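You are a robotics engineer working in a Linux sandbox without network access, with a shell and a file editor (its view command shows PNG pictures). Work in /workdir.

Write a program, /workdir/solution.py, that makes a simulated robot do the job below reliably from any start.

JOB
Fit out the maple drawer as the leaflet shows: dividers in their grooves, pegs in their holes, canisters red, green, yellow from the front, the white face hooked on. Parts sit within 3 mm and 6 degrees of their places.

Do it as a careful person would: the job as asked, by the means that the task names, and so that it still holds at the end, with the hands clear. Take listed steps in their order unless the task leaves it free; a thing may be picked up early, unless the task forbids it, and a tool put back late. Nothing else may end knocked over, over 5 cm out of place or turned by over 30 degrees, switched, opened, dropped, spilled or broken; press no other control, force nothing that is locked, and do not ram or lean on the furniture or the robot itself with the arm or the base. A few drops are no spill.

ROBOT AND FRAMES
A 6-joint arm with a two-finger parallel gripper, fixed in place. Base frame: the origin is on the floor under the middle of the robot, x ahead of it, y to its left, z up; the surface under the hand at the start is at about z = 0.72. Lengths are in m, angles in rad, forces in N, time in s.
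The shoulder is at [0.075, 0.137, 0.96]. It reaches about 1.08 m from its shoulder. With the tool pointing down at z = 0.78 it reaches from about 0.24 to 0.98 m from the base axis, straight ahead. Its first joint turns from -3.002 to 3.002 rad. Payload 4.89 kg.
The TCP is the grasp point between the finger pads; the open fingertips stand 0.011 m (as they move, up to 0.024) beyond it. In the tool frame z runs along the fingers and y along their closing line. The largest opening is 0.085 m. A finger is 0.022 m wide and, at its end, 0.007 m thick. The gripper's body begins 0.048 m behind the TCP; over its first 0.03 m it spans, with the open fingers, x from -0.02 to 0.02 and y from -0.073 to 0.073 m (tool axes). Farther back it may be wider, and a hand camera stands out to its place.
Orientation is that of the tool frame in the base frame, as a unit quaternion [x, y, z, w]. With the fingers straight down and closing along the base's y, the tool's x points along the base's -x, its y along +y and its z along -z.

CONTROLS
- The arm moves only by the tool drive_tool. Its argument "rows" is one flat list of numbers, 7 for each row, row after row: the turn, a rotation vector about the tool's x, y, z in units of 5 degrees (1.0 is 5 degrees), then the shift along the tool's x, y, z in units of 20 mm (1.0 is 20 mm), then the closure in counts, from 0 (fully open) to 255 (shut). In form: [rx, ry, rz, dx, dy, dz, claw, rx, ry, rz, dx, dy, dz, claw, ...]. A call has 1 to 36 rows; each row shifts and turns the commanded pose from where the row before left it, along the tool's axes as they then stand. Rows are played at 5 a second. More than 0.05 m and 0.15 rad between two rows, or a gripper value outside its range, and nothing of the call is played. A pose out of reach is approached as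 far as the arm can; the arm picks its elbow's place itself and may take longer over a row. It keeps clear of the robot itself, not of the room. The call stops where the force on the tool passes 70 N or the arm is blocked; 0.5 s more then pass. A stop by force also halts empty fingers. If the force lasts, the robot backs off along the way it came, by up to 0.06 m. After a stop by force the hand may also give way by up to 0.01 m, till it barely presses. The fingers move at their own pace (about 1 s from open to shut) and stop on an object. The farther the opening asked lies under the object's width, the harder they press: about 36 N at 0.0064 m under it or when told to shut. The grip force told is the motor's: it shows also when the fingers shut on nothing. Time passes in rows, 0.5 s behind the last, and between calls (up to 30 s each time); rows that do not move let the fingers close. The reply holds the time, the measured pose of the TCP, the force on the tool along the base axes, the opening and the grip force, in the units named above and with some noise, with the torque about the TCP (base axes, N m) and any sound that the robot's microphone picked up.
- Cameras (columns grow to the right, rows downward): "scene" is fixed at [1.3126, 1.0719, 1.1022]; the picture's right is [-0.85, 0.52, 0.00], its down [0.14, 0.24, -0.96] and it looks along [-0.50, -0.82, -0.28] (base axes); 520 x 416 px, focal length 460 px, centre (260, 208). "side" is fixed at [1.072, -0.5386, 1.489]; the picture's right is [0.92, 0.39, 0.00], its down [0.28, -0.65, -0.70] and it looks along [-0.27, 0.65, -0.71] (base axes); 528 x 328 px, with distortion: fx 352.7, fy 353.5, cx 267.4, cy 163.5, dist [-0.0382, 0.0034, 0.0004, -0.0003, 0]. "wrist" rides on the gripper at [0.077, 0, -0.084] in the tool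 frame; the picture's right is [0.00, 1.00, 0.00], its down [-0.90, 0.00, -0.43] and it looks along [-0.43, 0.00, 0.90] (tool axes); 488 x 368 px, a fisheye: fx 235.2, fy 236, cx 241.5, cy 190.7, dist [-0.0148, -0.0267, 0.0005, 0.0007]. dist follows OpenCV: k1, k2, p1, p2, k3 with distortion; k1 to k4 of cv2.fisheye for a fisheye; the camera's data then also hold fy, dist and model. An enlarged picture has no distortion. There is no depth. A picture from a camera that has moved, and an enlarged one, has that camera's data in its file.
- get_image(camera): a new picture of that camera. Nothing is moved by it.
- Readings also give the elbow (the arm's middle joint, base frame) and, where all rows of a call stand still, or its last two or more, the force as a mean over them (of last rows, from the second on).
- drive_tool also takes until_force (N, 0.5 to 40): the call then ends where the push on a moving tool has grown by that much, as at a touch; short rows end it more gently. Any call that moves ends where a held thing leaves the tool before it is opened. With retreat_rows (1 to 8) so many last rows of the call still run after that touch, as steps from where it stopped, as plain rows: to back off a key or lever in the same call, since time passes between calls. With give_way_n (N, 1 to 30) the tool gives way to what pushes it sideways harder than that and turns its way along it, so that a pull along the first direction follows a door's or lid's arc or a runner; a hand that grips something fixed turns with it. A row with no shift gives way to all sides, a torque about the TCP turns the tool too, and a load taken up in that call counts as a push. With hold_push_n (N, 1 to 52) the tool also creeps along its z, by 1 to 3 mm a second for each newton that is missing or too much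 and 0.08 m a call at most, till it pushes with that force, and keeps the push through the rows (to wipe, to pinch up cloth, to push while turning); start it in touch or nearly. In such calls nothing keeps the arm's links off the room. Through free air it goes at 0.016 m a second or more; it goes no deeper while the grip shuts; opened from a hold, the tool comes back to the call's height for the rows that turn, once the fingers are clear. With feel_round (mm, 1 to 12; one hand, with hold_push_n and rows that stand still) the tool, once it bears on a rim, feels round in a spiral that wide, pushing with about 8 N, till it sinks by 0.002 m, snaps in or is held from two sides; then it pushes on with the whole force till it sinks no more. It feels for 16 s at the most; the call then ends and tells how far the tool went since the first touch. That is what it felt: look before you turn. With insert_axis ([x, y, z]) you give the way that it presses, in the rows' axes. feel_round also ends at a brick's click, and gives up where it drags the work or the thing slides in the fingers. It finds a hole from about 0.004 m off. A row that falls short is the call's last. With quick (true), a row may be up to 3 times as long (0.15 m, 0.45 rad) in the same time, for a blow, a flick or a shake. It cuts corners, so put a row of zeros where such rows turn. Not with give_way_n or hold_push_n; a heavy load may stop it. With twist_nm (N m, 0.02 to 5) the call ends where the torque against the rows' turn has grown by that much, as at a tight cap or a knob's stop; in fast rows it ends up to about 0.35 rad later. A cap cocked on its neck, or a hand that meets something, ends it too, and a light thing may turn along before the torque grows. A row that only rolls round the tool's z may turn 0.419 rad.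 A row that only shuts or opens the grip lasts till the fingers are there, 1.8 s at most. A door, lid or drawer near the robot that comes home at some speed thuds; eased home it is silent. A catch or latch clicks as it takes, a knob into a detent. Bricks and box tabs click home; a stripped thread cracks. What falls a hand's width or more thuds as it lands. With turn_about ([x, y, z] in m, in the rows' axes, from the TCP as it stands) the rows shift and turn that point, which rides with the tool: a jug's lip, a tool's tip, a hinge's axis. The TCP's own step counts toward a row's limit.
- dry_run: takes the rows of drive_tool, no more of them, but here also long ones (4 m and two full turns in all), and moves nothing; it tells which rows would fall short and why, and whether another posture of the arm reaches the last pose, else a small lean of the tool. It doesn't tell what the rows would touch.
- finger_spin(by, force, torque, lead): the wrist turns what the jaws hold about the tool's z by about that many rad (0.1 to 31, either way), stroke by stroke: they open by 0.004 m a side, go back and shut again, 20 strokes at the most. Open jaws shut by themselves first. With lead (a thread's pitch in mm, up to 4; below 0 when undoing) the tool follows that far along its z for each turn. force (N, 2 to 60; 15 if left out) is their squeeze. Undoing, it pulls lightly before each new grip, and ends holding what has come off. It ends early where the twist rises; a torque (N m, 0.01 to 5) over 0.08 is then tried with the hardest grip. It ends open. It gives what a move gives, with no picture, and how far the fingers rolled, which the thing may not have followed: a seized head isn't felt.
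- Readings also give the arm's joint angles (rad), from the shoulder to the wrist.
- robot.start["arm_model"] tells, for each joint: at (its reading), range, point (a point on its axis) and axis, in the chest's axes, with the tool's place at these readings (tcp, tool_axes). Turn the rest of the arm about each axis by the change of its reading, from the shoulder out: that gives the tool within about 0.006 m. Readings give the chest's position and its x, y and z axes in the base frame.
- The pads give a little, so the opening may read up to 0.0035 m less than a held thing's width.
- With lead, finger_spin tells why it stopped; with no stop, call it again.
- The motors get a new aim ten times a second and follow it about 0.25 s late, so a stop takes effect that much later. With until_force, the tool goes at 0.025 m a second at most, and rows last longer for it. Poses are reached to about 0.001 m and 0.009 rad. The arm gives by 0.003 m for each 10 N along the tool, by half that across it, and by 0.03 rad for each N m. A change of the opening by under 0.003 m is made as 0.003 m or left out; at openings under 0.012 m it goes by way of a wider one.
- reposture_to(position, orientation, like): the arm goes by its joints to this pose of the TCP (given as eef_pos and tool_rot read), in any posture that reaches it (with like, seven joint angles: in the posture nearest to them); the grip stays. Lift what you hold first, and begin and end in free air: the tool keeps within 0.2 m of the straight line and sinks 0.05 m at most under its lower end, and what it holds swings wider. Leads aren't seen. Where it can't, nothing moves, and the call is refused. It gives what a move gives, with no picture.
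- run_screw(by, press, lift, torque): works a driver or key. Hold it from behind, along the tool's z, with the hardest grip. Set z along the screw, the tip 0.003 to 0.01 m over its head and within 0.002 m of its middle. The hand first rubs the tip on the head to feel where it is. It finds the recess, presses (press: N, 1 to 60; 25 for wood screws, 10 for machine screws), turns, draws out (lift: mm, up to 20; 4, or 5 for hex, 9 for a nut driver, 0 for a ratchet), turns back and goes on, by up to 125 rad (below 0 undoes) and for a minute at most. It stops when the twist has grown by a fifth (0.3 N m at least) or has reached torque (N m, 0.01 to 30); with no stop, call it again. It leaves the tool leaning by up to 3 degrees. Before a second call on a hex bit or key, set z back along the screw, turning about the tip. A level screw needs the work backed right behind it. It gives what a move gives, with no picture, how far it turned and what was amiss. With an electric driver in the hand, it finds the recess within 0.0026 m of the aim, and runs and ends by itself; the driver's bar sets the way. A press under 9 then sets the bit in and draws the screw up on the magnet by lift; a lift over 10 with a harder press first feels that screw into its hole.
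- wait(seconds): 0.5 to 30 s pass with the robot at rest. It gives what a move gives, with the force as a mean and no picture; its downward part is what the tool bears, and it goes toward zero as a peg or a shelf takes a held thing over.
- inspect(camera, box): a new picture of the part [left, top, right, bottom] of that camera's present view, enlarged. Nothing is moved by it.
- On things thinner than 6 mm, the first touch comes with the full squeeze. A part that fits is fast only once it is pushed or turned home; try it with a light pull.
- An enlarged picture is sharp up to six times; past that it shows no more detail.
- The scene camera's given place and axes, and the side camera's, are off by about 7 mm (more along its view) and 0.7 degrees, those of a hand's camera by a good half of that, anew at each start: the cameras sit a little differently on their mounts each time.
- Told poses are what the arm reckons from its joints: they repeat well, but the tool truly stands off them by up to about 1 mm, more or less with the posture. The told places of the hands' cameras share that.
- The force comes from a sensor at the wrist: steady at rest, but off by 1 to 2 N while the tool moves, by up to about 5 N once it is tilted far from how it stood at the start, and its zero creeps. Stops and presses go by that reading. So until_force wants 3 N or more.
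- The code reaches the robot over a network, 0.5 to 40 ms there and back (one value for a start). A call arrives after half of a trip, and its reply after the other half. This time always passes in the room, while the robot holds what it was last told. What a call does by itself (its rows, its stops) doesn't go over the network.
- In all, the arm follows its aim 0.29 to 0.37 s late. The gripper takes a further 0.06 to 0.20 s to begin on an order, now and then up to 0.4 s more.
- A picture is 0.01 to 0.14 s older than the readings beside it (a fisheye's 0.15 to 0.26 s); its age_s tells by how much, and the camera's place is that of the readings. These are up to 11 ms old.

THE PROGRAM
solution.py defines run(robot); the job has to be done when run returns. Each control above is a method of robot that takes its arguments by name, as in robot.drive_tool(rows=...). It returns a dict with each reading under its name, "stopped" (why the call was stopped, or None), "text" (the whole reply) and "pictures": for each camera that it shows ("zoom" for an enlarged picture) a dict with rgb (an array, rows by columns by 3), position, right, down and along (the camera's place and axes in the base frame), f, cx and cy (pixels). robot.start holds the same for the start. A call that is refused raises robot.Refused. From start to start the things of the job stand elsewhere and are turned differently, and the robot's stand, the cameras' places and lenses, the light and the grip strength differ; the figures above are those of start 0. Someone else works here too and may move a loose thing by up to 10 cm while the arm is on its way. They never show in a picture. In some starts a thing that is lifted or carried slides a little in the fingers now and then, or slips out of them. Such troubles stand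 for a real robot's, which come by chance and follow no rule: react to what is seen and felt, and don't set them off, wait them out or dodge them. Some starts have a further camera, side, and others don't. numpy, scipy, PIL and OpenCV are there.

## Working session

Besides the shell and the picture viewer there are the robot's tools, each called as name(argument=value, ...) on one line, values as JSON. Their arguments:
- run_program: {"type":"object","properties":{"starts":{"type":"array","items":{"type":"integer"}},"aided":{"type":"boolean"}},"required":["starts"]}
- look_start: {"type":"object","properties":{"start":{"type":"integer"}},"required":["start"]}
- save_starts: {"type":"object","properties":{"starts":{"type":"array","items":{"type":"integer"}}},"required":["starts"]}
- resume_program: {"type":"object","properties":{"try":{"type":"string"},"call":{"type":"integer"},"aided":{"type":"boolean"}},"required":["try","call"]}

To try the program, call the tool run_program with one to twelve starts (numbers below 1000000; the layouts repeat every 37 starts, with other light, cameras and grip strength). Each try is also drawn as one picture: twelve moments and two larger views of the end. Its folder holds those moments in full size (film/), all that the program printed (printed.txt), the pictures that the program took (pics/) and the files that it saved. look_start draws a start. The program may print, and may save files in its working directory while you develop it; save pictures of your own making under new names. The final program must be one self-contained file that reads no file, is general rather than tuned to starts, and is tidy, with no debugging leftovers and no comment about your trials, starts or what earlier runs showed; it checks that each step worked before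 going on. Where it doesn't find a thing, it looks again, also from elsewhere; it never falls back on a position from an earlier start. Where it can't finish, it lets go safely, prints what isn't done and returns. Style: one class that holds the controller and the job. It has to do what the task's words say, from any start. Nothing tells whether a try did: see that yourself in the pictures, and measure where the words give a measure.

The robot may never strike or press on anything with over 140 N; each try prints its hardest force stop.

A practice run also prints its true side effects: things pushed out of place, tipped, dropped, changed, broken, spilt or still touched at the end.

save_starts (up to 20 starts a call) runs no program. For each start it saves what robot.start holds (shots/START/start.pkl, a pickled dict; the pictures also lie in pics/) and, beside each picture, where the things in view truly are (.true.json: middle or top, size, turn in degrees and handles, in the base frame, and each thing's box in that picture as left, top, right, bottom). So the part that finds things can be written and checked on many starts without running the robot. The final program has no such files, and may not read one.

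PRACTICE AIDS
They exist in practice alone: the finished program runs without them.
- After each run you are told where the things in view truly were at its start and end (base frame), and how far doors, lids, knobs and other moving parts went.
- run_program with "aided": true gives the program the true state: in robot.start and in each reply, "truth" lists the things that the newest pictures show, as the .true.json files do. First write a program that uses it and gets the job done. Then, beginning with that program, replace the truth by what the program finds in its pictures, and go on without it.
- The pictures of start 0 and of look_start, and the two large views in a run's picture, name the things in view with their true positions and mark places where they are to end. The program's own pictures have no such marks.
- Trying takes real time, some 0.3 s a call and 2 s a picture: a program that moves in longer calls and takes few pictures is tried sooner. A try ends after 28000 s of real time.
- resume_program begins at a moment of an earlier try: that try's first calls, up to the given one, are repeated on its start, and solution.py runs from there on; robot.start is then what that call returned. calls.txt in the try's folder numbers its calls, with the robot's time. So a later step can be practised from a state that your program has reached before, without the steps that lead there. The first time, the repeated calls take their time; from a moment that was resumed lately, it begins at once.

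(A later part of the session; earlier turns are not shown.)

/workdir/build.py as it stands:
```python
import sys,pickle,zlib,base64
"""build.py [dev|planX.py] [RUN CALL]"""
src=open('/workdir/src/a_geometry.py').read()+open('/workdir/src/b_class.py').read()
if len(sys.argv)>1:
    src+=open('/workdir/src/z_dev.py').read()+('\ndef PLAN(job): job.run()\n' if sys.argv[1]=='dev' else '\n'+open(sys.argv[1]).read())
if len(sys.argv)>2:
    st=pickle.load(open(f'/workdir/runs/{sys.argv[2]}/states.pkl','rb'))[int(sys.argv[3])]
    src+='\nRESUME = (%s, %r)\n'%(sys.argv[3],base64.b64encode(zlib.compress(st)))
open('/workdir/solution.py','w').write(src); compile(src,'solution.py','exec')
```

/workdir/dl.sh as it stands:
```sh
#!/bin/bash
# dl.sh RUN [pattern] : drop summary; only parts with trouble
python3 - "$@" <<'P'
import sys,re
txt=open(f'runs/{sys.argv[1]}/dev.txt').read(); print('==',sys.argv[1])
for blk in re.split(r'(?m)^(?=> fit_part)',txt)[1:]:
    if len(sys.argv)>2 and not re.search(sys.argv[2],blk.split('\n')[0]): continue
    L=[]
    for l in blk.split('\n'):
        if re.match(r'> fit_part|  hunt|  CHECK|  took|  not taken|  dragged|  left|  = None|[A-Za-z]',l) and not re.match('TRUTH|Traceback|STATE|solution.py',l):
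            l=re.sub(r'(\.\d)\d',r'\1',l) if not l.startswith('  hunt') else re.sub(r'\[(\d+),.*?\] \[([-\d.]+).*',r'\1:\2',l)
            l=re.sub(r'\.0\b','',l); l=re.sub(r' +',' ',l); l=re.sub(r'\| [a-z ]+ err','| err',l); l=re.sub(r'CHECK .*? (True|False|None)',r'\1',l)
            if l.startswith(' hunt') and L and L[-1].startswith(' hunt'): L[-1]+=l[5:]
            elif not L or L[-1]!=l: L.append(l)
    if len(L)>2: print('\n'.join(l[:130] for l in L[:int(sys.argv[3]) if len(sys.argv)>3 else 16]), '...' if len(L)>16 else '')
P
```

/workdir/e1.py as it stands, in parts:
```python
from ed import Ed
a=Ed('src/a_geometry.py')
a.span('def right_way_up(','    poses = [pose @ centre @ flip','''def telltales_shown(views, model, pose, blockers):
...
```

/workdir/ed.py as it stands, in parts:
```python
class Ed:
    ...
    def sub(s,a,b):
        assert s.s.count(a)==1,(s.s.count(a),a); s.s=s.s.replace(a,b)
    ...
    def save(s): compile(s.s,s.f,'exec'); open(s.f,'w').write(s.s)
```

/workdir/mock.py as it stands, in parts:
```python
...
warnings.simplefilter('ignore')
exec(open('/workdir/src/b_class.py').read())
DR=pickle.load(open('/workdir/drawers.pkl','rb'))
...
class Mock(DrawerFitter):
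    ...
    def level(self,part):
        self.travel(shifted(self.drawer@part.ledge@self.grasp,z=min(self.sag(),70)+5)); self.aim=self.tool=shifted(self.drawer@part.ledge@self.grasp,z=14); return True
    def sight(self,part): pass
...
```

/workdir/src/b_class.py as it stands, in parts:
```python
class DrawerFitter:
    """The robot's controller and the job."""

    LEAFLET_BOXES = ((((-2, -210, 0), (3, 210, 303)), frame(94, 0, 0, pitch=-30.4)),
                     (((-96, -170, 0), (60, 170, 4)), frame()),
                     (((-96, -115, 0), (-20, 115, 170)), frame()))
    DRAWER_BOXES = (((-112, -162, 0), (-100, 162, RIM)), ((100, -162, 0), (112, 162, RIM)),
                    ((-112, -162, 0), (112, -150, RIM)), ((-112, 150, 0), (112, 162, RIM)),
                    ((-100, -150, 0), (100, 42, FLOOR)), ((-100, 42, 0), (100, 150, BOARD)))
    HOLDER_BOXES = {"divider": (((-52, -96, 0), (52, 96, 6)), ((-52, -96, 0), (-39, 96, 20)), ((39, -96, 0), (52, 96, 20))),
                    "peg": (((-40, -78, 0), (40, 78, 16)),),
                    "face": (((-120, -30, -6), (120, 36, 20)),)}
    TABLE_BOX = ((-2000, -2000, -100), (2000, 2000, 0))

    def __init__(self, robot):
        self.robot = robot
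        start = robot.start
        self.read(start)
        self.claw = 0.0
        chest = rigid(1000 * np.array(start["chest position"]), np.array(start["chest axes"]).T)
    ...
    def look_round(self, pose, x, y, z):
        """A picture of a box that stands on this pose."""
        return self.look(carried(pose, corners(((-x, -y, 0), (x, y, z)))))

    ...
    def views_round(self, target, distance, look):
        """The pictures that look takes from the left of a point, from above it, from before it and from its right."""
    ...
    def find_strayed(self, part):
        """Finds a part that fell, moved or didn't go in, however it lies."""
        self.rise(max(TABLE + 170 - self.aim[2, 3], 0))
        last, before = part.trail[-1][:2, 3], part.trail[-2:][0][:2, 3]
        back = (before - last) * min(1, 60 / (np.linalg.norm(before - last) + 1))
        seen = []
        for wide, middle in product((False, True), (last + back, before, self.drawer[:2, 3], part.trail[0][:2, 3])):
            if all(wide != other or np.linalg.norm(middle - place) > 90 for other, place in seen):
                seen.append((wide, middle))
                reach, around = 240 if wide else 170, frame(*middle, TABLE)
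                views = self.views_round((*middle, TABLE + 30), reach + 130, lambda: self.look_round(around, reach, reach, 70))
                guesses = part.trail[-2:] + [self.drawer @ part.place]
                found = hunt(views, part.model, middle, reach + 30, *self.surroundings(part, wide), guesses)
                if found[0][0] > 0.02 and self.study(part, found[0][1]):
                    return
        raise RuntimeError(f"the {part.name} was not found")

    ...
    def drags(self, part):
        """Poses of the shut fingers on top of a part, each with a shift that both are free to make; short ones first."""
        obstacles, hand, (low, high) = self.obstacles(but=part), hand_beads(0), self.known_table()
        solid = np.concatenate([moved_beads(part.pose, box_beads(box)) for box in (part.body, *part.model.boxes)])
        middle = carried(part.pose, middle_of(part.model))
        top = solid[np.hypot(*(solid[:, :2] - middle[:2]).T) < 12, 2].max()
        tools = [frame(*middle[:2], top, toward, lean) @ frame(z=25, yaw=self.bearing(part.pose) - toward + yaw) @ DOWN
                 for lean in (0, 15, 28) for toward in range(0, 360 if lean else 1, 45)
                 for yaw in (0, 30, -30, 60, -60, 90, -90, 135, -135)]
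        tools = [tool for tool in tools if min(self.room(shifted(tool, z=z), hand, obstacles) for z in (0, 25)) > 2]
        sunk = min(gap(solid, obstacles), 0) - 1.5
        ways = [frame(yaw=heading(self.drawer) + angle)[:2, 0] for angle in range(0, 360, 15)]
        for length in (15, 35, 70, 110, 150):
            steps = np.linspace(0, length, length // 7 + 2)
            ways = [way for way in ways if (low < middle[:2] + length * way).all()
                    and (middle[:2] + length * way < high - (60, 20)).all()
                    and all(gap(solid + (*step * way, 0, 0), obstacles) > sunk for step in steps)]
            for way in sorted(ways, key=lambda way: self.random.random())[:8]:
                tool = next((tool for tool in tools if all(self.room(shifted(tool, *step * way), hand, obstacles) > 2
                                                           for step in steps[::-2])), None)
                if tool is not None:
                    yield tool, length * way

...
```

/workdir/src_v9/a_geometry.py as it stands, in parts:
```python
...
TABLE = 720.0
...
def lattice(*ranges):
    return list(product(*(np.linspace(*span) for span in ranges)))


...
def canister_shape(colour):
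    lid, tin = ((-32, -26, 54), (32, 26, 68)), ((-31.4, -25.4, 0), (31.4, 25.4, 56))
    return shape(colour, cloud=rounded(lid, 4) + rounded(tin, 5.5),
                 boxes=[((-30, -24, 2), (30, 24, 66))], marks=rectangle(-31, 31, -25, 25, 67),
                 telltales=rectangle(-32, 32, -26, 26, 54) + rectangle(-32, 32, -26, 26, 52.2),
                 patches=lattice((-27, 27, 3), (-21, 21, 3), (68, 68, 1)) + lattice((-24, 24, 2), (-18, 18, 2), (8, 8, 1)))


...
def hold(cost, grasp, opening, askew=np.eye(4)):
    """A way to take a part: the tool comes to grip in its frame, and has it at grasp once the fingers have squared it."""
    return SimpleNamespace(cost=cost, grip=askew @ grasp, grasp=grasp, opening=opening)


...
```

```bash
cd /workdir; cat > /tmp/e.py <<'E'
import sys; sys.path.insert(0,'/workdir')
from ed import Ed
e=Ed('src/a_geometry.py')
e.sub('''                 patches=lattice((-27, 27, 3), (-21, 21, 3), (68, 68, 1)) + lattice((-24, 24, 2), (-18, 18, 2), (8, 8, 1)))
''','''                 patches=(lattice((-27, 27, 3), (-21, 21, 3), (68, 68, 1))
                          + lattice((-24, 24, 2), (-18, 18, 2), (8, 8, 1))))
''')
e.sub('''"""A way to take a part: the tool comes to grip in its frame, and has it at grasp once the fingers have squared it."""''',
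'''"""A way to take a part: the tool comes to grip in its frame, and is at grasp once the fingers have squared it."""''')
e.save()
e=Ed('src/b_class.py')
e.sub('''(((-52, -96, 0), (52, 96, 6)), ((-52, -96, 0), (-39, 96, 20)), ((39, -96, 0), (52, 96, 20))),
''','''(((-52, -96, 0), (52, 96, 6)),
                                ((-52, -96, 0), (-39, 96, 20)), ((39, -96, 0), (52, 96, 20))),
''')
e.sub('''                views = self.views_round((*middle, TABLE + 30), reach + 130, lambda: self.look_round(around, reach, reach, 70))
''','''                look = partial(self.look_round, around, reach, reach, 70)
                views = self.views_round((*middle, TABLE + 30), reach + 130, look)
''')
e.sub('''"""Poses of the shut fingers on top of a part, each with a shift that both are free to make; short ones first."""''',
'''"""Poses of the shut fingers on top of a part, each with a shift that both are free to make, the least first."""''')
e.save()
E
python3 /tmp/e.py; sed -i 's/z=min(self.sag(),70)+5/z=self.sag()+5/' mock.py; export OMP_NUM_THREADS=1 OPENBLAS_NUM_THREADS=1; awk 'length>120{print FILENAME": "FNR": "length}' src/a_geometry.py src/b_class.py; time python3 mock.py 2>&1 | tail -8
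```

```text
29 True worst 0 put ['hold c29 s35 o85', 'set [-50. 348.  34.] up1.0'] 5s
30 True worst 0 put ['hold c36 s25 o85', 'set [-71. 375.  34.] up1.0'] 5s
31 True worst 0 put [] 4s
32 True worst 0 put ['hold c25 s39 o85', 'set [-68. 374.  34.] up1.0'] 4s
33 True worst 0 put [] 5s
34 True worst 0 put ['leaflet [-100. -240.]', 'hold c63 s43 o85', 'set [-71. 352.  34.] up1.0'] 8s
35 True worst 0 put [] 4s
36 True worst 0 put ['leaflet [   0. -360.]', 'hold c38 s43 o85', 'set [-175.  369.   34.] up1.0'] 9s
real	3m35.692s
user	3m32.476s
sys	0m1.341s
```

```bash
cd /workdir; export OMP_NUM_THREADS=1 OPENBLAS_NUM_THREADS=1; python3 build.py dev
```

```text
(no output)
```

run_program(starts=[82,83,84,85,86,87,88,89,90,91,92,93])

```text
start 82: the program ran to its end; ended at 618 s after 379 calls; force stops 0; side effects: none; picture: runs/032_start82/film.png
truly, at the start (base frame, m): long notched divider middle [0.82, -0.059, 0.748], turned 96.0 degrees; long plain divider middle [0.815, -0.019, 0.748], turned 96.0 degrees; long plain divider middle [0.824, -0.099, 0.748], turned 96.0 degrees; short notched divider middle [0.833, -0.178, 0.748], turned 96.0 degrees; short notched divider middle [0.828, -0.138, 0.748], turned 96.0 degrees; walnut cup peg middle [0.643, -0.194, 0.759], turned 74.0 degrees; walnut cup peg middle [0.596, -0.181, 0.759], turned 74.0 degrees; walnut cup peg middle [0.658, -0.141, 0.759], turned 74.0 degrees; walnut cup peg middle [0.612, -0.128, 0.759], turned 74.0 degrees; walnut cup peg middle [0.673, -0.088, 0.759], turned 74.0 degrees; walnut cup peg middle [0.627, -0.075, 0.759], turned 74.0 degrees; red canister middle [0.764, 0.604, 0.754], turned 78.0 degrees; green canister middle [0.541, 0.554, 0.754], turned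 90.0 degrees; yellow canister middle [0.92, 0.581, 0.754], turned -154.0 degrees; white drawer face middle [0.732, 0.476, 0.771], turned 179.0 degrees; peg block middle [0.635, -0.134, 0.728], turned 74.0 degrees
truly, at the end (base frame, m): long notched divider middle [0.767, 0.137, 0.75], turned 90.0 degrees; long plain divider middle [0.766, 0.203, 0.75], turned 90.0 degrees; long plain divider middle [0.766, 0.266, 0.75], turned 90.0 degrees; short notched divider middle [0.801, 0.137, 0.75], turned -180.0 degrees; short notched divider middle [0.733, 0.137, 0.75], turned 180.0 degrees; walnut cup peg middle [0.704, 0.352, 0.763], turned -71.0 degrees; walnut cup peg middle [0.766, 0.298, 0.763], turned 90.0 degrees; walnut cup peg middle [0.704, 0.298, 0.763], turned 91.0 degrees; walnut cup peg middle [0.828, 0.353, 0.763], turned 105.0 degrees; walnut cup peg middle [0.765, 0.353, 0.763], turned 90.0 degrees; walnut cup peg middle [0.828, 0.298, 0.763], turned 91.0 degrees; red canister middle [0.832, 0.235, 0.762], turned 90.0 degrees; green canister middle [0.767, 0.234, 0.762], turned 91.0 degrees; yellow canister middle [0.701, 0.234, 0.762], turned 90.0 degrees; white drawer face middle [0.892, 0.23, 0.768], turned 90.0 degrees
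solution.py:1977: UserWarning: Gimbal lock detected. Setting third angle to zero since it is not possible to uniquely determine all angles.
  self.take(part, choice)
solution.py:1969: UserWarning: Gimbal lock detected. Setting third angle to zero since it is not possible to uniquely determine all angles.
  self.set_down(held, self.rest)
peg 6: the peg 6 slipped out of the fingers
The drawer is fitted out.

END t618 real 939 done xxxxxxxxxxxxxxx

start 83: the program ran to its end; ended at 666 s after 399 calls; force stops 0; side effects: none; picture: runs/032_start83/film.png
truly, at the start (base frame, m): long notched divider middle [0.906, -0.011, 0.748], turned 86.0 degrees; long plain divider middle [0.909, 0.029, 0.748], turned 86.0 degrees; long plain divider middle [0.903, -0.051, 0.748], turned 86.0 degrees; short notched divider middle [0.898, -0.13, 0.748], turned 86.0 degrees; short notched divider middle [0.901, -0.091, 0.748], turned 86.0 degrees; walnut cup peg middle [0.715, -0.196, 0.759], turned 68.0 degrees; walnut cup peg middle [0.67, -0.178, 0.759], turned 68.0 degrees; walnut cup peg middle [0.735, -0.145, 0.759], turned 68.0 degrees; walnut cup peg middle [0.691, -0.127, 0.759], turned 68.0 degrees; walnut cup peg middle [0.756, -0.094, 0.759], turned 68.0 degrees; walnut cup peg middle [0.712, -0.076, 0.759], turned 68.0 degrees; red canister middle [0.812, 0.639, 0.754], turned 72.0 degrees; green canister middle [0.708, 0.622, 0.754], turned 78.0 degrees; yellow canister middle [0.917, 0.625, 0.754], turned -57.0 degrees; white drawer face middle [0.832, 0.476, 0.771], turned -168.0 degrees; leaflet middle [0.495, 0.181, 0.853], turned 82.0 degrees
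truly, at the end (base frame, m): long notched divider middle [0.815, 0.138, 0.75], turned 90.0 degrees; long plain divider middle [0.816, 0.204, 0.75], turned 90.0 degrees; long plain divider middle [0.816, 0.267, 0.75], turned 90.0 degrees; short notched divider middle [0.849, 0.138, 0.75], turned 180.0 degrees; short notched divider middle [0.782, 0.138, 0.75], turned 180.0 degrees; walnut cup peg middle [0.753, 0.353, 0.763], turned 90.0 degrees; walnut cup peg middle [0.815, 0.299, 0.763], turned 90.0 degrees; walnut cup peg middle [0.754, 0.299, 0.763], turned 90.0 degrees; walnut cup peg middle [0.877, 0.353, 0.763], turned 90.0 degrees; walnut cup peg middle [0.815, 0.353, 0.763], turned 90.0 degrees; walnut cup peg middle [0.877, 0.299, 0.763], turned 90.0 degrees; red canister middle [0.88, 0.237, 0.762], turned 90.0 degrees; green canister middle [0.815, 0.236, 0.762], turned 90.0 degrees; yellow canister middle [0.751, 0.236, 0.762], turned -90.0 degrees; white drawer face middle [0.941, 0.229, 0.768], turned 90.0 degrees
yellow canister: the yellow canister slipped out of the fingers
The drawer is fitted out.

END t666 real 1009 done xxxxxxxxxxxxxxx

start 84: the program ran to its end; ended at 528 s after 340 calls; force stops 0; side effects: none; picture: runs/032_start84/film.png
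truly, at the start (base frame, m): long notched divider middle [0.939, -0.17, 0.748], turned 83.0 degrees; long plain divider middle [0.944, -0.131, 0.748], turned 83.0 degrees; long plain divider middle [0.934, -0.21, 0.748], turned 83.0 degrees; short notched divider middle [0.923, -0.289, 0.748], turned 83.0 degrees; short notched divider middle [0.928, -0.25, 0.748], turned 83.0 degrees; walnut cup peg middle [0.766, -0.263, 0.759], turned 79.0 degrees; walnut cup peg middle [0.719, -0.254, 0.759], turned 79.0 degrees; walnut cup peg middle [0.777, -0.21, 0.759], turned 79.0 degrees; walnut cup peg middle [0.73, -0.2, 0.759], turned 79.0 degrees; walnut cup peg middle [0.787, -0.156, 0.759], turned 79.0 degrees; walnut cup peg middle [0.74, -0.146, 0.759], turned 79.0 degrees; red canister middle [0.856, 0.496, 0.754], turned 96.0 degrees; green canister middle [0.688, 0.45, 0.754], turned 83.0 degrees; yellow canister middle [0.975, 0.441, 0.754], turned 175.0 degrees; white drawer face middle [0.841, 0.331, 0.771], turned -173.0 degrees; leaflet middle [0.564, -0.02, 0.853], turned 95.0 degrees
truly, at the end (base frame, m): long notched divider middle [0.863, -0.014, 0.75], turned 89.0 degrees; long plain divider middle [0.864, 0.052, 0.75], turned 89.0 degrees; long plain divider middle [0.865, 0.115, 0.75], turned 89.0 degrees; short notched divider middle [0.897, -0.014, 0.75], turned 180.0 degrees; short notched divider middle [0.829, -0.013, 0.75], turned 179.0 degrees; walnut cup peg middle [0.804, 0.202, 0.763], turned 119.0 degrees; walnut cup peg middle [0.865, 0.148, 0.763], turned 120.0 degrees; walnut cup peg middle [0.803, 0.148, 0.763], turned 119.0 degrees; walnut cup peg middle [0.928, 0.201, 0.763], turned 122.0 degrees; walnut cup peg middle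 [0.866, 0.201, 0.763], turned 89.0 degrees; walnut cup peg middle [0.927, 0.147, 0.763], turned 71.0 degrees; red canister middle [0.931, 0.082, 0.762], turned 89.0 degrees; green canister middle [0.865, 0.084, 0.762], turned 90.0 degrees; yellow canister middle [0.799, 0.084, 0.762], turned 90.0 degrees; white drawer face middle [0.989, 0.078, 0.768], turned 89.0 degrees; maple drawer box middle [0.864, 0.078, 0.759], turned 89.0 degrees
The drawer is fitted out.

END t528 real 838 done xxxxxxxxxxxxxxx

start 85: the program ran to its end; ended at 567 s after 351 calls; force stops 0; side effects: none; picture: runs/032_start85/film.png
truly, at the start (base frame, m): long notched divider middle [0.943, -0.215, 0.748], turned 66.0 degrees; long plain divider middle [0.959, -0.178, 0.748], turned 66.0 degrees; long plain divider middle [0.927, -0.251, 0.748], turned 66.0 degrees; short notched divider middle [0.894, -0.324, 0.748], turned 66.0 degrees; short notched divider middle [0.91, -0.288, 0.748], turned 66.0 degrees; walnut cup peg middle [0.729, -0.256, 0.759], turned 102.0 degrees; walnut cup peg middle [0.682, -0.266, 0.759], turned 102.0 degrees; walnut cup peg middle [0.717, -0.203, 0.759], turned 102.0 degrees; walnut cup peg middle [0.67, -0.213, 0.759], turned 102.0 degrees; walnut cup peg middle [0.705, -0.149, 0.759], turned 102.0 degrees; walnut cup peg middle [0.659, -0.159, 0.759], turned 102.0 degrees; red canister middle [0.876, 0.476, 0.754], turned -119.0 degrees; green canister middle [0.686, 0.479, 0.754], turned 82.0 degrees; yellow canister middle [0.987, 0.49, 0.754], turned 76.0 degrees; white drawer face middle [0.823, 0.366, 0.771], turned -178.0 degrees; leaflet middle [0.519, 0.12, 0.853], turned 91.0 degrees
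truly, at the end (base frame, m): long notched divider middle [0.866, -0.013, 0.75], turned 90.0 degrees; long plain divider middle [0.866, 0.054, 0.75], turned 90.0 degrees; long plain divider middle [0.866, 0.116, 0.75], turned 90.0 degrees; short notched divider middle [0.9, -0.013, 0.75], turned -180.0 degrees; short notched divider middle [0.832, -0.013, 0.75], turned 180.0 degrees; walnut cup peg middle [0.803, 0.203, 0.763], turned 120.0 degrees; walnut cup peg middle [0.866, 0.149, 0.763], turned 150.0 degrees; walnut cup peg middle [0.803, 0.149, 0.763], turned 120.0 degrees; walnut cup peg middle [0.927, 0.203, 0.763], turned 120.0 degrees; walnut cup peg middle [0.866, 0.203, 0.763], turned 120.0 degrees; walnut cup peg middle [0.927, 0.149, 0.763], turned 120.0 degrees; red canister middle [0.931, 0.085, 0.762], turned -90.0 degrees; green canister middle [0.866, 0.085, 0.762], turned 90.0 degrees; yellow canister middle [0.801, 0.085, 0.762], turned 90.0 degrees; white drawer face middle [0.992, 0.079, 0.767], turned 90.0 degrees
The drawer is fitted out.

END t567 real 845 done xxxxxxxxxxxxxxx

start 86: the program ran to its end; ended at 458 s after 302 calls; force stops 0; side effects: none; picture: runs/032_start86/film.png
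truly, at the start (base frame, m): long notched divider middle [0.805, -0.179, 0.748], turned 84.0 degrees; long plain divider middle [0.81, -0.139, 0.748], turned 84.0 degrees; long plain divider middle [0.801, -0.219, 0.748], turned 84.0 degrees; short notched divider middle [0.792, -0.298, 0.748], turned 84.0 degrees; short notched divider middle [0.796, -0.259, 0.748], turned 84.0 degrees; walnut cup peg middle [0.655, -0.316, 0.759], turned 99.0 degrees; walnut cup peg middle [0.608, -0.323, 0.759], turned 99.0 degrees; walnut cup peg middle [0.647, -0.261, 0.759], turned 99.0 degrees; walnut cup peg middle [0.599, -0.269, 0.759], turned 99.0 degrees; walnut cup peg middle [0.638, -0.207, 0.759], turned 99.0 degrees; walnut cup peg middle [0.591, -0.215, 0.759], turned 99.0 degrees; red canister middle [0.754, 0.471, 0.754], turned -86.0 degrees; green canister middle [0.583, 0.471, 0.754], turned 69.0 degrees; yellow canister middle [0.853, 0.491, 0.754], turned 146.0 degrees; white drawer face middle [0.765, 0.361, 0.771], turned 174.0 degrees; leaflet middle [0.428, 0.079, 0.853], turned 87.0 degrees
truly, at the end (base frame, m): long notched divider middle [0.766, -0.012, 0.75], turned 90.0 degrees; long plain divider middle [0.766, 0.054, 0.75], turned 90.0 degrees; long plain divider middle [0.766, 0.116, 0.75], turned 90.0 degrees; short notched divider middle [0.8, -0.012, 0.75], turned -180.0 degrees; short notched divider middle [0.732, -0.012, 0.75], turned 180.0 degrees; walnut cup peg middle [0.703, 0.203, 0.763], turned 151.0 degrees; walnut cup peg middle [0.765, 0.149, 0.763], turned 150.0 degrees; walnut cup peg middle [0.704, 0.149, 0.763], turned 121.0 degrees; walnut cup peg middle [0.827, 0.204, 0.763], turned 121.0 degrees; walnut cup peg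 middle [0.765, 0.203, 0.763], turned 121.0 degrees; walnut cup peg middle [0.827, 0.15, 0.763], turned 121.0 degrees; red canister middle [0.832, 0.085, 0.762], turned -90.0 degrees; green canister middle [0.765, 0.085, 0.762], turned 90.0 degrees; yellow canister middle [0.7, 0.085, 0.762], turned 90.0 degrees; white drawer face middle [0.891, 0.08, 0.768], turned 90.0 degrees; maple drawer box middle [0.765, 0.08, 0.759], turned 90.0 degrees
The drawer is fitted out.

END t458 real 735 done xxxxxxxxxxxxxxx

start 87: the program ran to its end; ended at 552 s after 343 calls; force stops 0; side effects: none; picture: runs/032_start87/film.png
truly, at the start (base frame, m): long notched divider middle [0.89, -0.02, 0.748], turned 94.0 degrees; long plain divider middle [0.887, 0.02, 0.748], turned 94.0 degrees; long plain divider middle [0.892, -0.06, 0.748], turned 94.0 degrees; short notched divider middle [0.898, -0.139, 0.748], turned 94.0 degrees; short notched divider middle [0.895, -0.1, 0.748], turned 94.0 degrees; walnut cup peg middle [0.737, -0.152, 0.759], turned 97.0 degrees; walnut cup peg middle [0.689, -0.158, 0.759], turned 97.0 degrees; walnut cup peg middle [0.73, -0.097, 0.759], turned 97.0 degrees; walnut cup peg middle [0.682, -0.103, 0.759], turned 97.0 degrees; walnut cup peg middle [0.723, -0.043, 0.759], turned 97.0 degrees; walnut cup peg middle [0.676, -0.048, 0.759], turned 97.0 degrees; red canister middle [0.818, 0.591, 0.754], turned 46.0 degrees; green canister middle [0.667, 0.603, 0.754], turned 64.0 degrees; yellow canister middle [0.912, 0.581, 0.754], turned 82.0 degrees; white drawer face middle [0.783, 0.492, 0.771], turned 179.0 degrees; leaflet middle [0.509, 0.204, 0.853], turned 98.0 degrees
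truly, at the end (base frame, m): long notched divider middle [0.816, 0.138, 0.75], turned 90.0 degrees; long plain divider middle [0.816, 0.203, 0.75], turned 90.0 degrees; long plain divider middle [0.816, 0.267, 0.75], turned 90.0 degrees; short notched divider middle [0.85, 0.138, 0.75], turned 180.0 degrees; short notched divider middle [0.782, 0.138, 0.75], turned 180.0 degrees; walnut cup peg middle [0.754, 0.353, 0.763], turned 120.0 degrees; walnut cup peg middle [0.815, 0.299, 0.763], turned 120.0 degrees; walnut cup peg middle [0.754, 0.299, 0.763], turned 120.0 degrees; walnut cup peg middle [0.877, 0.353, 0.763], turned 120.0 degrees; walnut cup peg middle [0.815, 0.353, 0.763], turned 120.0 degrees; walnut cup peg middle [0.878, 0.299, 0.763], turned 120.0 degrees; red canister middle [0.881, 0.234, 0.762], turned -90.0 degrees; green canister middle [0.816, 0.235, 0.762], turned 90.0 degrees; yellow canister middle [0.751, 0.234, 0.762], turned 90.0 degrees; white drawer face middle [0.941, 0.231, 0.768], turned 90.0 degrees
The drawer is fitted out.

END t552 real 811 done xxxxxxxxxxxxxxx

start 88: the program ran to its end; ended at 506 s after 326 calls; force stops 0; side effects: none; picture: runs/032_start88/film.png
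truly, at the start (base frame, m): long notched divider middle [0.867, -0.164, 0.748], turned 99.0 degrees; long plain divider middle [0.86, -0.125, 0.748], turned 99.0 degrees; long plain divider middle [0.873, -0.204, 0.748], turned 99.0 degrees; short notched divider middle [0.886, -0.283, 0.748], turned 99.0 degrees; short notched divider middle [0.879, -0.243, 0.748], turned 99.0 degrees; walnut cup peg middle [0.642, -0.272, 0.759], turned 72.0 degrees; walnut cup peg middle [0.597, -0.257, 0.759], turned 72.0 degrees; walnut cup peg middle [0.66, -0.22, 0.759], turned 72.0 degrees; walnut cup peg middle [0.614, -0.205, 0.759], turned 72.0 degrees; walnut cup peg middle [0.677, -0.168, 0.759], turned 72.0 degrees; walnut cup peg middle [0.631, -0.153, 0.759], turned 72.0 degrees; red canister middle [0.809, 0.543, 0.754], turned 68.0 degrees; green canister middle [0.683, 0.529, 0.754], turned 104.0 degrees; yellow canister middle [0.944, 0.527, 0.754], turned 61.0 degrees; white drawer face middle [0.822, 0.414, 0.771], turned -173.0 degrees; peg block middle [0.637, -0.212, 0.728], turned 72.0 degrees
truly, at the end (base frame, m): long notched divider middle [0.815, 0.037, 0.75], turned 90.0 degrees; long plain divider middle [0.815, 0.103, 0.75], turned 90.0 degrees; long plain divider middle [0.816, 0.166, 0.75], turned 90.0 degrees; short notched divider middle [0.849, 0.037, 0.75], turned 180.0 degrees; short notched divider middle [0.781, 0.038, 0.75], turned 180.0 degrees; walnut cup peg middle [0.752, 0.253, 0.763], turned 121.0 degrees; walnut cup peg middle [0.815, 0.199, 0.763], turned 121.0 degrees; walnut cup peg middle [0.754, 0.199, 0.763], turned 91.0 degrees; walnut cup peg middle [0.877, 0.253, 0.763], turned 90.0 degrees; walnut cup peg middle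 [0.815, 0.252, 0.763], turned 90.0 degrees; walnut cup peg middle [0.878, 0.199, 0.763], turned 90.0 degrees; red canister middle [0.88, 0.135, 0.762], turned 90.0 degrees; green canister middle [0.816, 0.135, 0.762], turned 90.0 degrees; yellow canister middle [0.75, 0.135, 0.762], turned 90.0 degrees; white drawer face middle [0.94, 0.129, 0.768], turned 90.0 degrees; maple drawer box middle [0.815, 0.13, 0.759], turned 90.0 degrees
The drawer is fitted out.

END t506 real 794 done xxxxxxxxxxxxxxx

start 89: the program ran to its end; ended at 563 s after 344 calls; force stops 0; side effects: none; picture: runs/032_start89/film.png
truly, at the start (base frame, m): long notched divider middle [0.837, -0.137, 0.748], turned 111.0 degrees; long plain divider middle [0.823, -0.099, 0.748], turned 111.0 degrees; long plain divider middle [0.852, -0.174, 0.748], turned 111.0 degrees; short notched divider middle [0.88, -0.249, 0.748], turned 111.0 degrees; short notched divider middle [0.866, -0.212, 0.748], turned 111.0 degrees; walnut cup peg middle [0.666, -0.206, 0.759], turned 82.0 degrees; walnut cup peg middle [0.619, -0.2, 0.759], turned 82.0 degrees; walnut cup peg middle [0.674, -0.152, 0.759], turned 82.0 degrees; walnut cup peg middle [0.627, -0.145, 0.759], turned 82.0 degrees; walnut cup peg middle [0.682, -0.097, 0.759], turned 82.0 degrees; walnut cup peg middle [0.634, -0.091, 0.759], turned 82.0 degrees; red canister middle [0.761, 0.597, 0.754], turned 84.0 degrees; green canister middle [0.596, 0.568, 0.754], turned 87.0 degrees; yellow canister middle [0.929, 0.586, 0.754], turned 92.0 degrees; white drawer face middle [0.734, 0.44, 0.771], turned 176.0 degrees; leaflet middle [0.471, 0.147, 0.853], turned 86.0 degrees
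truly, at the end (base frame, m): long notched divider middle [0.766, 0.087, 0.75], turned 90.0 degrees; long plain divider middle [0.766, 0.154, 0.75], turned 90.0 degrees; long plain divider middle [0.766, 0.217, 0.75], turned 90.0 degrees; short notched divider middle [0.8, 0.087, 0.75], turned 180.0 degrees; short notched divider middle [0.732, 0.087, 0.75], turned 180.0 degrees; walnut cup peg middle [0.704, 0.303, 0.763], turned 122.0 degrees; walnut cup peg middle [0.766, 0.249, 0.763], turned 121.0 degrees; walnut cup peg middle [0.704, 0.249, 0.763], turned 120.0 degrees; walnut cup peg middle [0.828, 0.303, 0.763], turned 120.0 degrees; walnut cup peg middle [0.766, 0.303, 0.763], turned 90.0 degrees; walnut cup peg middle [0.828, 0.249, 0.763], turned 91.0 degrees; red canister middle [0.831, 0.185, 0.762], turned 90.0 degrees; green canister middle [0.765, 0.186, 0.762], turned 90.0 degrees; yellow canister middle [0.701, 0.186, 0.762], turned 90.0 degrees; white drawer face middle [0.892, 0.18, 0.767], turned 90.0 degrees
The drawer is fitted out.

END t563 real 852 done xxxxxxxxxxxxxxx

start 90: the program ran to its end; ended at 621 s after 372 calls; force stops 0; side effects: none; picture: runs/032_start90/film.png
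truly, at the start (base frame, m): long notched divider middle [0.875, -0.071, 0.748], turned 107.0 degrees; long plain divider middle [0.863, -0.033, 0.748], turned 107.0 degrees; long plain divider middle [0.887, -0.109, 0.748], turned 107.0 degrees; short notched divider middle [0.91, -0.186, 0.748], turned 107.0 degrees; short notched divider middle [0.898, -0.147, 0.748], turned 107.0 degrees; walnut cup peg middle [0.676, -0.229, 0.759], turned 68.0 degrees; walnut cup peg middle [0.632, -0.211, 0.759], turned 68.0 degrees; walnut cup peg middle [0.697, -0.178, 0.759], turned 68.0 degrees; walnut cup peg middle [0.652, -0.16, 0.759], turned 68.0 degrees; walnut cup peg middle [0.718, -0.127, 0.759], turned 68.0 degrees; walnut cup peg middle [0.673, -0.109, 0.759], turned 68.0 degrees; red canister middle [0.811, 0.569, 0.754], turned 76.0 degrees; green canister middle [0.628, 0.585, 0.754], turned 106.0 degrees; yellow canister middle [0.941, 0.588, 0.754], turned 85.0 degrees; white drawer face middle [0.768, 0.483, 0.771], turned -180.0 degrees; leaflet middle [0.506, 0.182, 0.853], turned 99.0 degrees
truly, at the end (base frame, m): long notched divider middle [0.816, 0.088, 0.75], turned 90.0 degrees; long plain divider middle [0.816, 0.153, 0.75], turned 90.0 degrees; long plain divider middle [0.816, 0.217, 0.75], turned 90.0 degrees; short notched divider middle [0.851, 0.087, 0.75], turned 180.0 degrees; short notched divider middle [0.783, 0.088, 0.75], turned 180.0 degrees; walnut cup peg middle [0.754, 0.304, 0.763], turned 90.0 degrees; walnut cup peg middle [0.816, 0.25, 0.763], turned 110.0 degrees; walnut cup peg middle [0.754, 0.249, 0.763], turned 90.0 degrees; walnut cup peg middle [0.878, 0.304, 0.763], turned 90.0 degrees; walnut cup peg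 middle [0.816, 0.304, 0.763], turned 90.0 degrees; walnut cup peg middle [0.878, 0.249, 0.763], turned 90.0 degrees; red canister middle [0.883, 0.186, 0.762], turned 90.0 degrees; green canister middle [0.818, 0.185, 0.762], turned 90.0 degrees; yellow canister middle [0.752, 0.186, 0.762], turned 90.0 degrees; white drawer face middle [0.942, 0.18, 0.768], turned 90.0 degrees
yellow canister: the yellow canister slipped out of the fingers
The drawer is fitted out.

END t621 real 916 done xxxxxxxxxxxxxxx

start 91: the program ran to its end; ended at 498 s after 329 calls; force stops 0; side effects: none; picture: runs/032_start91/film.png
truly, at the start (base frame, m): long notched divider middle [0.779, -0.039, 0.748], turned 98.0 degrees; long plain divider middle [0.774, 0.001, 0.748], turned 98.0 degrees; long plain divider middle [0.785, -0.078, 0.748], turned 98.0 degrees; short notched divider middle [0.796, -0.158, 0.748], turned 98.0 degrees; short notched divider middle [0.791, -0.118, 0.748], turned 98.0 degrees; walnut cup peg middle [0.584, -0.165, 0.759], turned 79.0 degrees; walnut cup peg middle [0.536, -0.156, 0.759], turned 79.0 degrees; walnut cup peg middle [0.594, -0.111, 0.759], turned 79.0 degrees; walnut cup peg middle [0.547, -0.102, 0.759], turned 79.0 degrees; walnut cup peg middle [0.604, -0.057, 0.759], turned 79.0 degrees; walnut cup peg middle [0.557, -0.048, 0.759], turned 79.0 degrees; red canister middle [0.729, 0.597, 0.754], turned 54.0 degrees; green canister middle [0.492, 0.615, 0.754], turned -47.0 degrees; yellow canister middle [0.847, 0.542, 0.754], turned 105.0 degrees; white drawer face middle [0.674, 0.447, 0.771], turned -178.0 degrees; leaflet middle [0.376, 0.248, 0.853], turned 88.0 degrees
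truly, at the end (base frame, m): long notched divider middle [0.717, 0.137, 0.75], turned 90.0 degrees; long plain divider middle [0.716, 0.204, 0.75], turned 90.0 degrees; long plain divider middle [0.716, 0.266, 0.75], turned 90.0 degrees; short notched divider middle [0.751, 0.137, 0.75], turned -180.0 degrees; short notched divider middle [0.682, 0.137, 0.75], turned -180.0 degrees; walnut cup peg middle [0.654, 0.353, 0.763], turned 121.0 degrees; walnut cup peg middle [0.716, 0.298, 0.763], turned 120.0 degrees; walnut cup peg middle [0.654, 0.298, 0.763], turned 90.0 degrees; walnut cup peg middle [0.778, 0.353, 0.763], turned 90.0 degrees; walnut cup peg middle [0.715, 0.353, 0.763], turned 90.0 degrees; walnut cup peg middle [0.778, 0.299, 0.763], turned 90.0 degrees; red canister middle [0.782, 0.236, 0.762], turned 90.0 degrees; green canister middle [0.715, 0.236, 0.762], turned -90.0 degrees; yellow canister middle [0.65, 0.235, 0.762], turned 90.0 degrees; white drawer face middle [0.842, 0.23, 0.767], turned 90.0 degrees; maple drawer box middle [0.716, 0.23, 0.759], turned 90.0 degrees
The drawer is fitted out.

END t498 real 830 done xxxxxxxxxxxxxxx

start 92: the program ran to its end; ended at 844 s after 477 calls; force stops 0; side effects: none; picture: runs/032_start92/film.png
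truly, at the start (base frame, m): long notched divider middle [0.79, -0.215, 0.748], turned 101.0 degrees; long plain divider middle [0.782, -0.176, 0.748], turned 101.0 degrees; long plain divider middle [0.798, -0.254, 0.748], turned 101.0 degrees; short notched divider middle [0.813, -0.333, 0.748], turned 101.0 degrees; short notched divider middle [0.805, -0.294, 0.748], turned 101.0 degrees; walnut cup peg middle [0.583, -0.301, 0.759], turned 86.0 degrees; walnut cup peg middle [0.535, -0.298, 0.759], turned 86.0 degrees; walnut cup peg middle [0.587, -0.247, 0.759], turned 86.0 degrees; walnut cup peg middle [0.539, -0.243, 0.759], turned 86.0 degrees; walnut cup peg middle [0.591, -0.192, 0.759], turned 86.0 degrees; walnut cup peg middle [0.543, -0.188, 0.759], turned 86.0 degrees; red canister middle [0.723, 0.454, 0.754], turned 137.0 degrees; green canister middle [0.614, 0.485, 0.754], turned -146.0 degrees; yellow canister middle [0.836, 0.493, 0.754], turned 136.0 degrees; white drawer face middle [0.732, 0.325, 0.771], turned 174.0 degrees; white tube bulb middle [0.595, -0.56, 0.775], turned 90.0 degrees
truly, at the end (base frame, m): long notched divider middle [0.716, -0.012, 0.75], turned 90.0 degrees; long plain divider middle [0.716, 0.054, 0.75], turned 90.0 degrees; long plain divider middle [0.716, 0.117, 0.75], turned 90.0 degrees; short notched divider middle [0.75, -0.013, 0.75], turned 180.0 degrees; short notched divider middle [0.682, -0.012, 0.75], turned 180.0 degrees; walnut cup peg middle [0.653, 0.204, 0.763], turned -107.0 degrees; walnut cup peg middle [0.716, 0.15, 0.763], turned 121.0 degrees; walnut cup peg middle [0.653, 0.15, 0.763], turned 121.0 degrees; walnut cup peg middle [0.778, 0.203, 0.763], turned 121.0 degrees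; walnut cup peg middle [0.716, 0.203, 0.763], turned 122.0 degrees; walnut cup peg middle [0.777, 0.15, 0.763], turned 121.0 degrees; red canister middle [0.781, 0.086, 0.762], turned 90.0 degrees; green canister middle [0.716, 0.086, 0.762], turned -90.0 degrees; yellow canister middle [0.651, 0.086, 0.762], turned 90.0 degrees; white drawer face middle [0.842, 0.08, 0.767], turned 90.0 degrees; maple drawer box middle [0.715, 0.08, 0.759], turned 90.0 degrees
long notched divider: the long notched divider slipped out of the fingers
peg 6: the peg 6 slipped out of the fingers
The drawer is fitted out.

END t844 real 1283 done xxxxxxxxxxxxxxx

start 93: the program ran to its end; ended at 535 s after 336 calls; force stops 0; side effects: none; picture: runs/032_start93/film.png
truly, at the start (base frame, m): long notched divider middle [0.917, -0.171, 0.748], turned 82.0 degrees; long plain divider middle [0.923, -0.131, 0.748], turned 82.0 degrees; long plain divider middle [0.911, -0.21, 0.748], turned 82.0 degrees; short notched divider middle [0.9, -0.289, 0.748], turned 82.0 degrees; short notched divider middle [0.906, -0.25, 0.748], turned 82.0 degrees; walnut cup peg middle [0.737, -0.262, 0.759], turned 86.0 degrees; walnut cup peg middle [0.689, -0.258, 0.759], turned 86.0 degrees; walnut cup peg middle [0.741, -0.207, 0.759], turned 86.0 degrees; walnut cup peg middle [0.693, -0.203, 0.759], turned 86.0 degrees; walnut cup peg middle [0.745, -0.152, 0.759], turned 86.0 degrees; walnut cup peg middle [0.697, -0.149, 0.759], turned 86.0 degrees; red canister middle [0.862, 0.459, 0.754], turned 102.0 degrees; green canister middle [0.7, 0.495, 0.754], turned 82.0 degrees; yellow canister middle [0.989, 0.477, 0.754], turned -69.0 degrees; white drawer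 face middle [0.777, 0.345, 0.771], turned 178.0 degrees; leaflet middle [0.545, 0.032, 0.853], turned 93.0 degrees
truly, at the end (base frame, m): long notched divider middle [0.866, -0.012, 0.75], turned 90.0 degrees; long plain divider middle [0.866, 0.054, 0.75], turned 90.0 degrees; long plain divider middle [0.866, 0.117, 0.75], turned 90.0 degrees; short notched divider middle [0.9, -0.013, 0.75], turned 180.0 degrees; short notched divider middle [0.832, -0.013, 0.75], turned 180.0 degrees; walnut cup peg middle [0.804, 0.203, 0.763], turned 121.0 degrees; walnut cup peg middle [0.865, 0.149, 0.763], turned 123.0 degrees; walnut cup peg middle [0.803, 0.15, 0.763], turned 121.0 degrees; walnut cup peg middle [0.927, 0.203, 0.763], turned 121.0 degrees; walnut cup peg middle [0.866, 0.203, 0.763], turned 121.0 degrees; walnut cup peg middle [0.927, 0.149, 0.763], turned 121.0 degrees; red canister middle [0.931, 0.086, 0.762], turned 90.0 degrees; green canister middle [0.866, 0.086, 0.762], turned 90.0 degrees; yellow canister middle [0.801, 0.085, 0.762], turned -90.0 degrees; white drawer face middle [0.991, 0.081, 0.768], turned 90.0 degrees
The drawer is fitted out.

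END t535 real 813 done xxxxxxxxxxxxxxx
```

View /workdir/runs/032_start92/film.png

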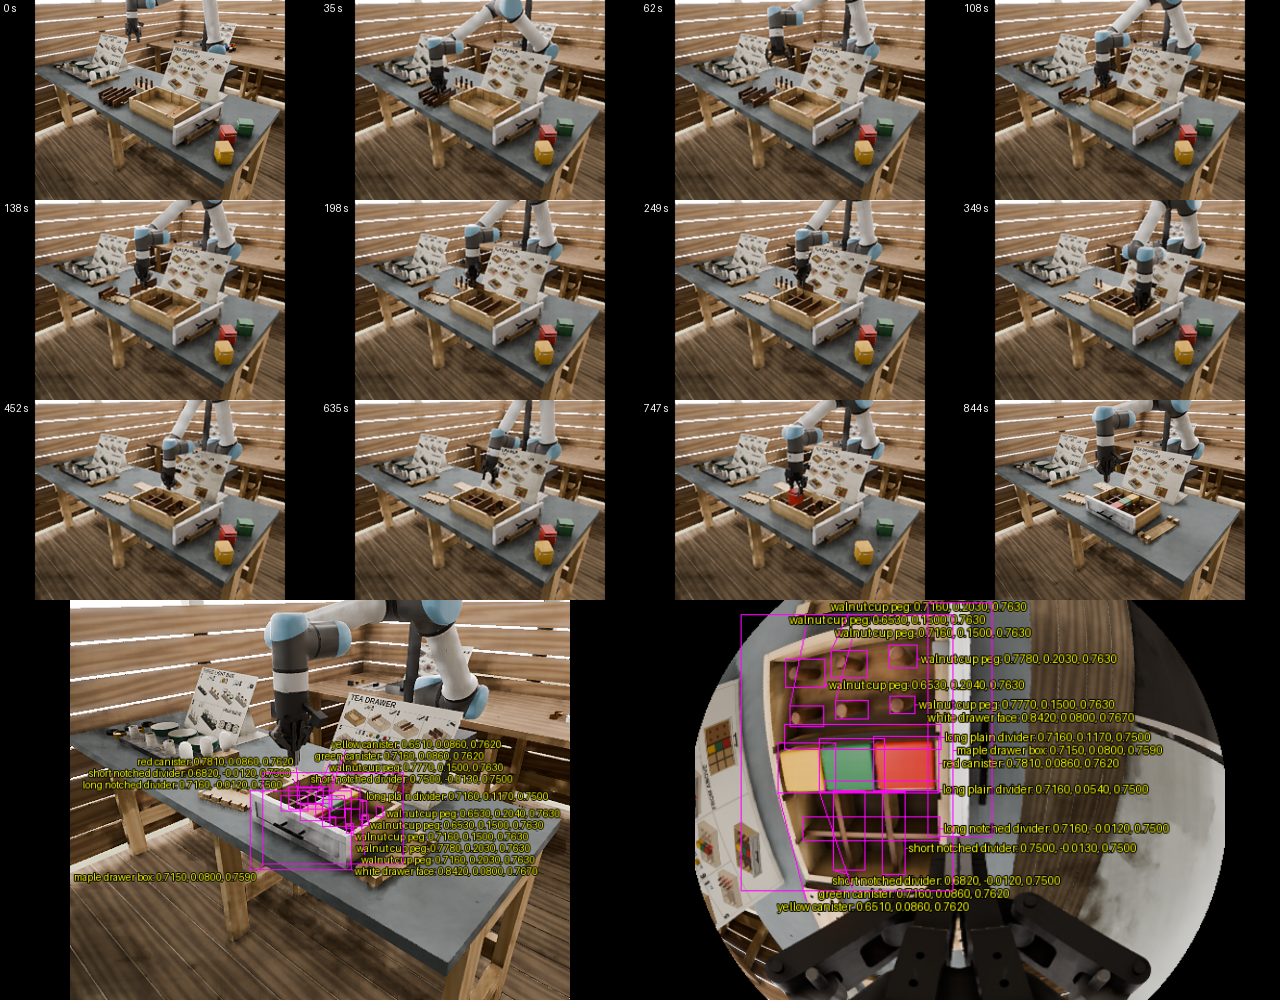

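```bash
cd /workdir; for s in 82 83 90 92; do ./dl.sh 032_start$s . 14; done
```

```text
== 032_start82
> fit_part peg 6 t316
 took cost 0 open 32 slant 0 grip (0 0 63|0 0 0) rest False
peg 6: the peg 6 slipped out of the fingers
 hunt 221:0.97 229:0.98
 took cost 21 open 30 slant 1 grip (-19 0 38.6|0 -90 0) rest (-33 0 8|0 90 0)
 left (526.4 -177.4 728|168.2 90 0)
 took cost 34 open 30 slant 30 grip (20.6 0 44.1|0 60 0) rest (0 0 0|0 0 0)
 left (514.1 -170.7 720|-11.5 0 0)
 took cost 0 open 32 slant 0 grip (0 0 63|0 0 0) rest False 
> fit_part yellow canister t480
 took cost 18 open 85 slant 35 grip (0 0 59|90 -35 0) rest (0 0 0|0 0 0)
 left (714.1 589.2 720|-63.9 0 0)
 took cost 4 open 72 slant 0 grip (0 0 68.5|0 0 0) rest False 
> fit_part white face t554
 took cost 0 open 40 slant 0 grip (0 0 90|0 0 0) rest False
The drawer is fitted out. 
== 032_start83
> fit_part red canister t408
 took cost 12 open 85 slant 35 grip (0 0 59|90 -35 0) rest (0 0 0|0 0 0)
 left (603.6 527.3 720|21.4 0 0)
 took cost 0 open 72 slant 0 grip (0 0 68.5|0 0 0) rest False 
> fit_part yellow canister t480
 took cost 25 open 85 slant 43 grip (-8 0 59|0 -43 0) rest (0 0 0|0 0 0)
 left (703.6 607.3 720|32.7 0 0)
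yellow canister: the yellow canister slipped out of the fingers
 hunt 332:0.71 340:0.69
 took cost 0 open 72 slant 0 grip (0 0 68.5|0 0 0) rest False 
> fit_part white face t599
 took cost 0 open 40 slant 0 grip (0 0 90|0 0 0) rest False
The drawer is fitted out. 
== 032_start90
> fit_part yellow canister t429
 took cost 46 open 85 slant 43 grip (-7.3 -3.2 59|24 -43 0) rest (0 0 0|0 0 0)
 left (716.1 592.9 720|-0.9 0 0)
 not taken cost 0 open 72 slant 0 grip (0 0 68.5|0 0 0) rest False
 took cost 0 open 72 slant 0 grip (0 0 68.5|0 0 0) rest False
yellow canister: the yellow canister slipped out of the fingers
 hunt 305:0.54 313:0.71
 took cost 0 open 72 slant 1 grip (0 0 68.5|0 0 0) rest False 
> fit_part white face t554
 took cost 0 open 40 slant 0 grip (0 0 90|0 0 0) rest False
The drawer is fitted out. 
== 032_start92
> fit_part long notched divider t0
 took cost 0 open 20 slant 0 grip (0 0 41|0 0 0) rest False
long notched divider: the long notched divider slipped out of the fingers
 hunt 39:0.22 47:0.27 
> fit_part peg 6 t378
 took cost 0 open 32 slant 0 grip (0 0 63|0 0 0) rest False
peg 6: the peg 6 slipped out of the fingers
 hunt 250:0.9 258:0.79
 dragged (568.8 -12.2 759.8|174.4 0 180) [-30. -17.]
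 hunt 273:0.86 281:0.91
 dragged (557.8 -21 759.5|173.2 0 180) [-15. 0.]
 hunt 295:0.86 303:0.88
 dragged (559.9 -20.1 760|173.4 0 180) [-14. -4.]
 hunt 317:0.88 325:0.67
 dragged (562.4 -21 760.2|173.3 0 180) [-13. -7.]
 hunt 339:0.9 347:0.71
 dragged (555.9 -25.4 759.5|172.7 0 -180) [-14. -4.]
 hunt 361:0.89 369:0.92 ...
> fit_part white face t807
 took cost 0 open 40 slant 0 grip (0 0 90|0 0 0) rest False
The drawer is fitted out. 
```

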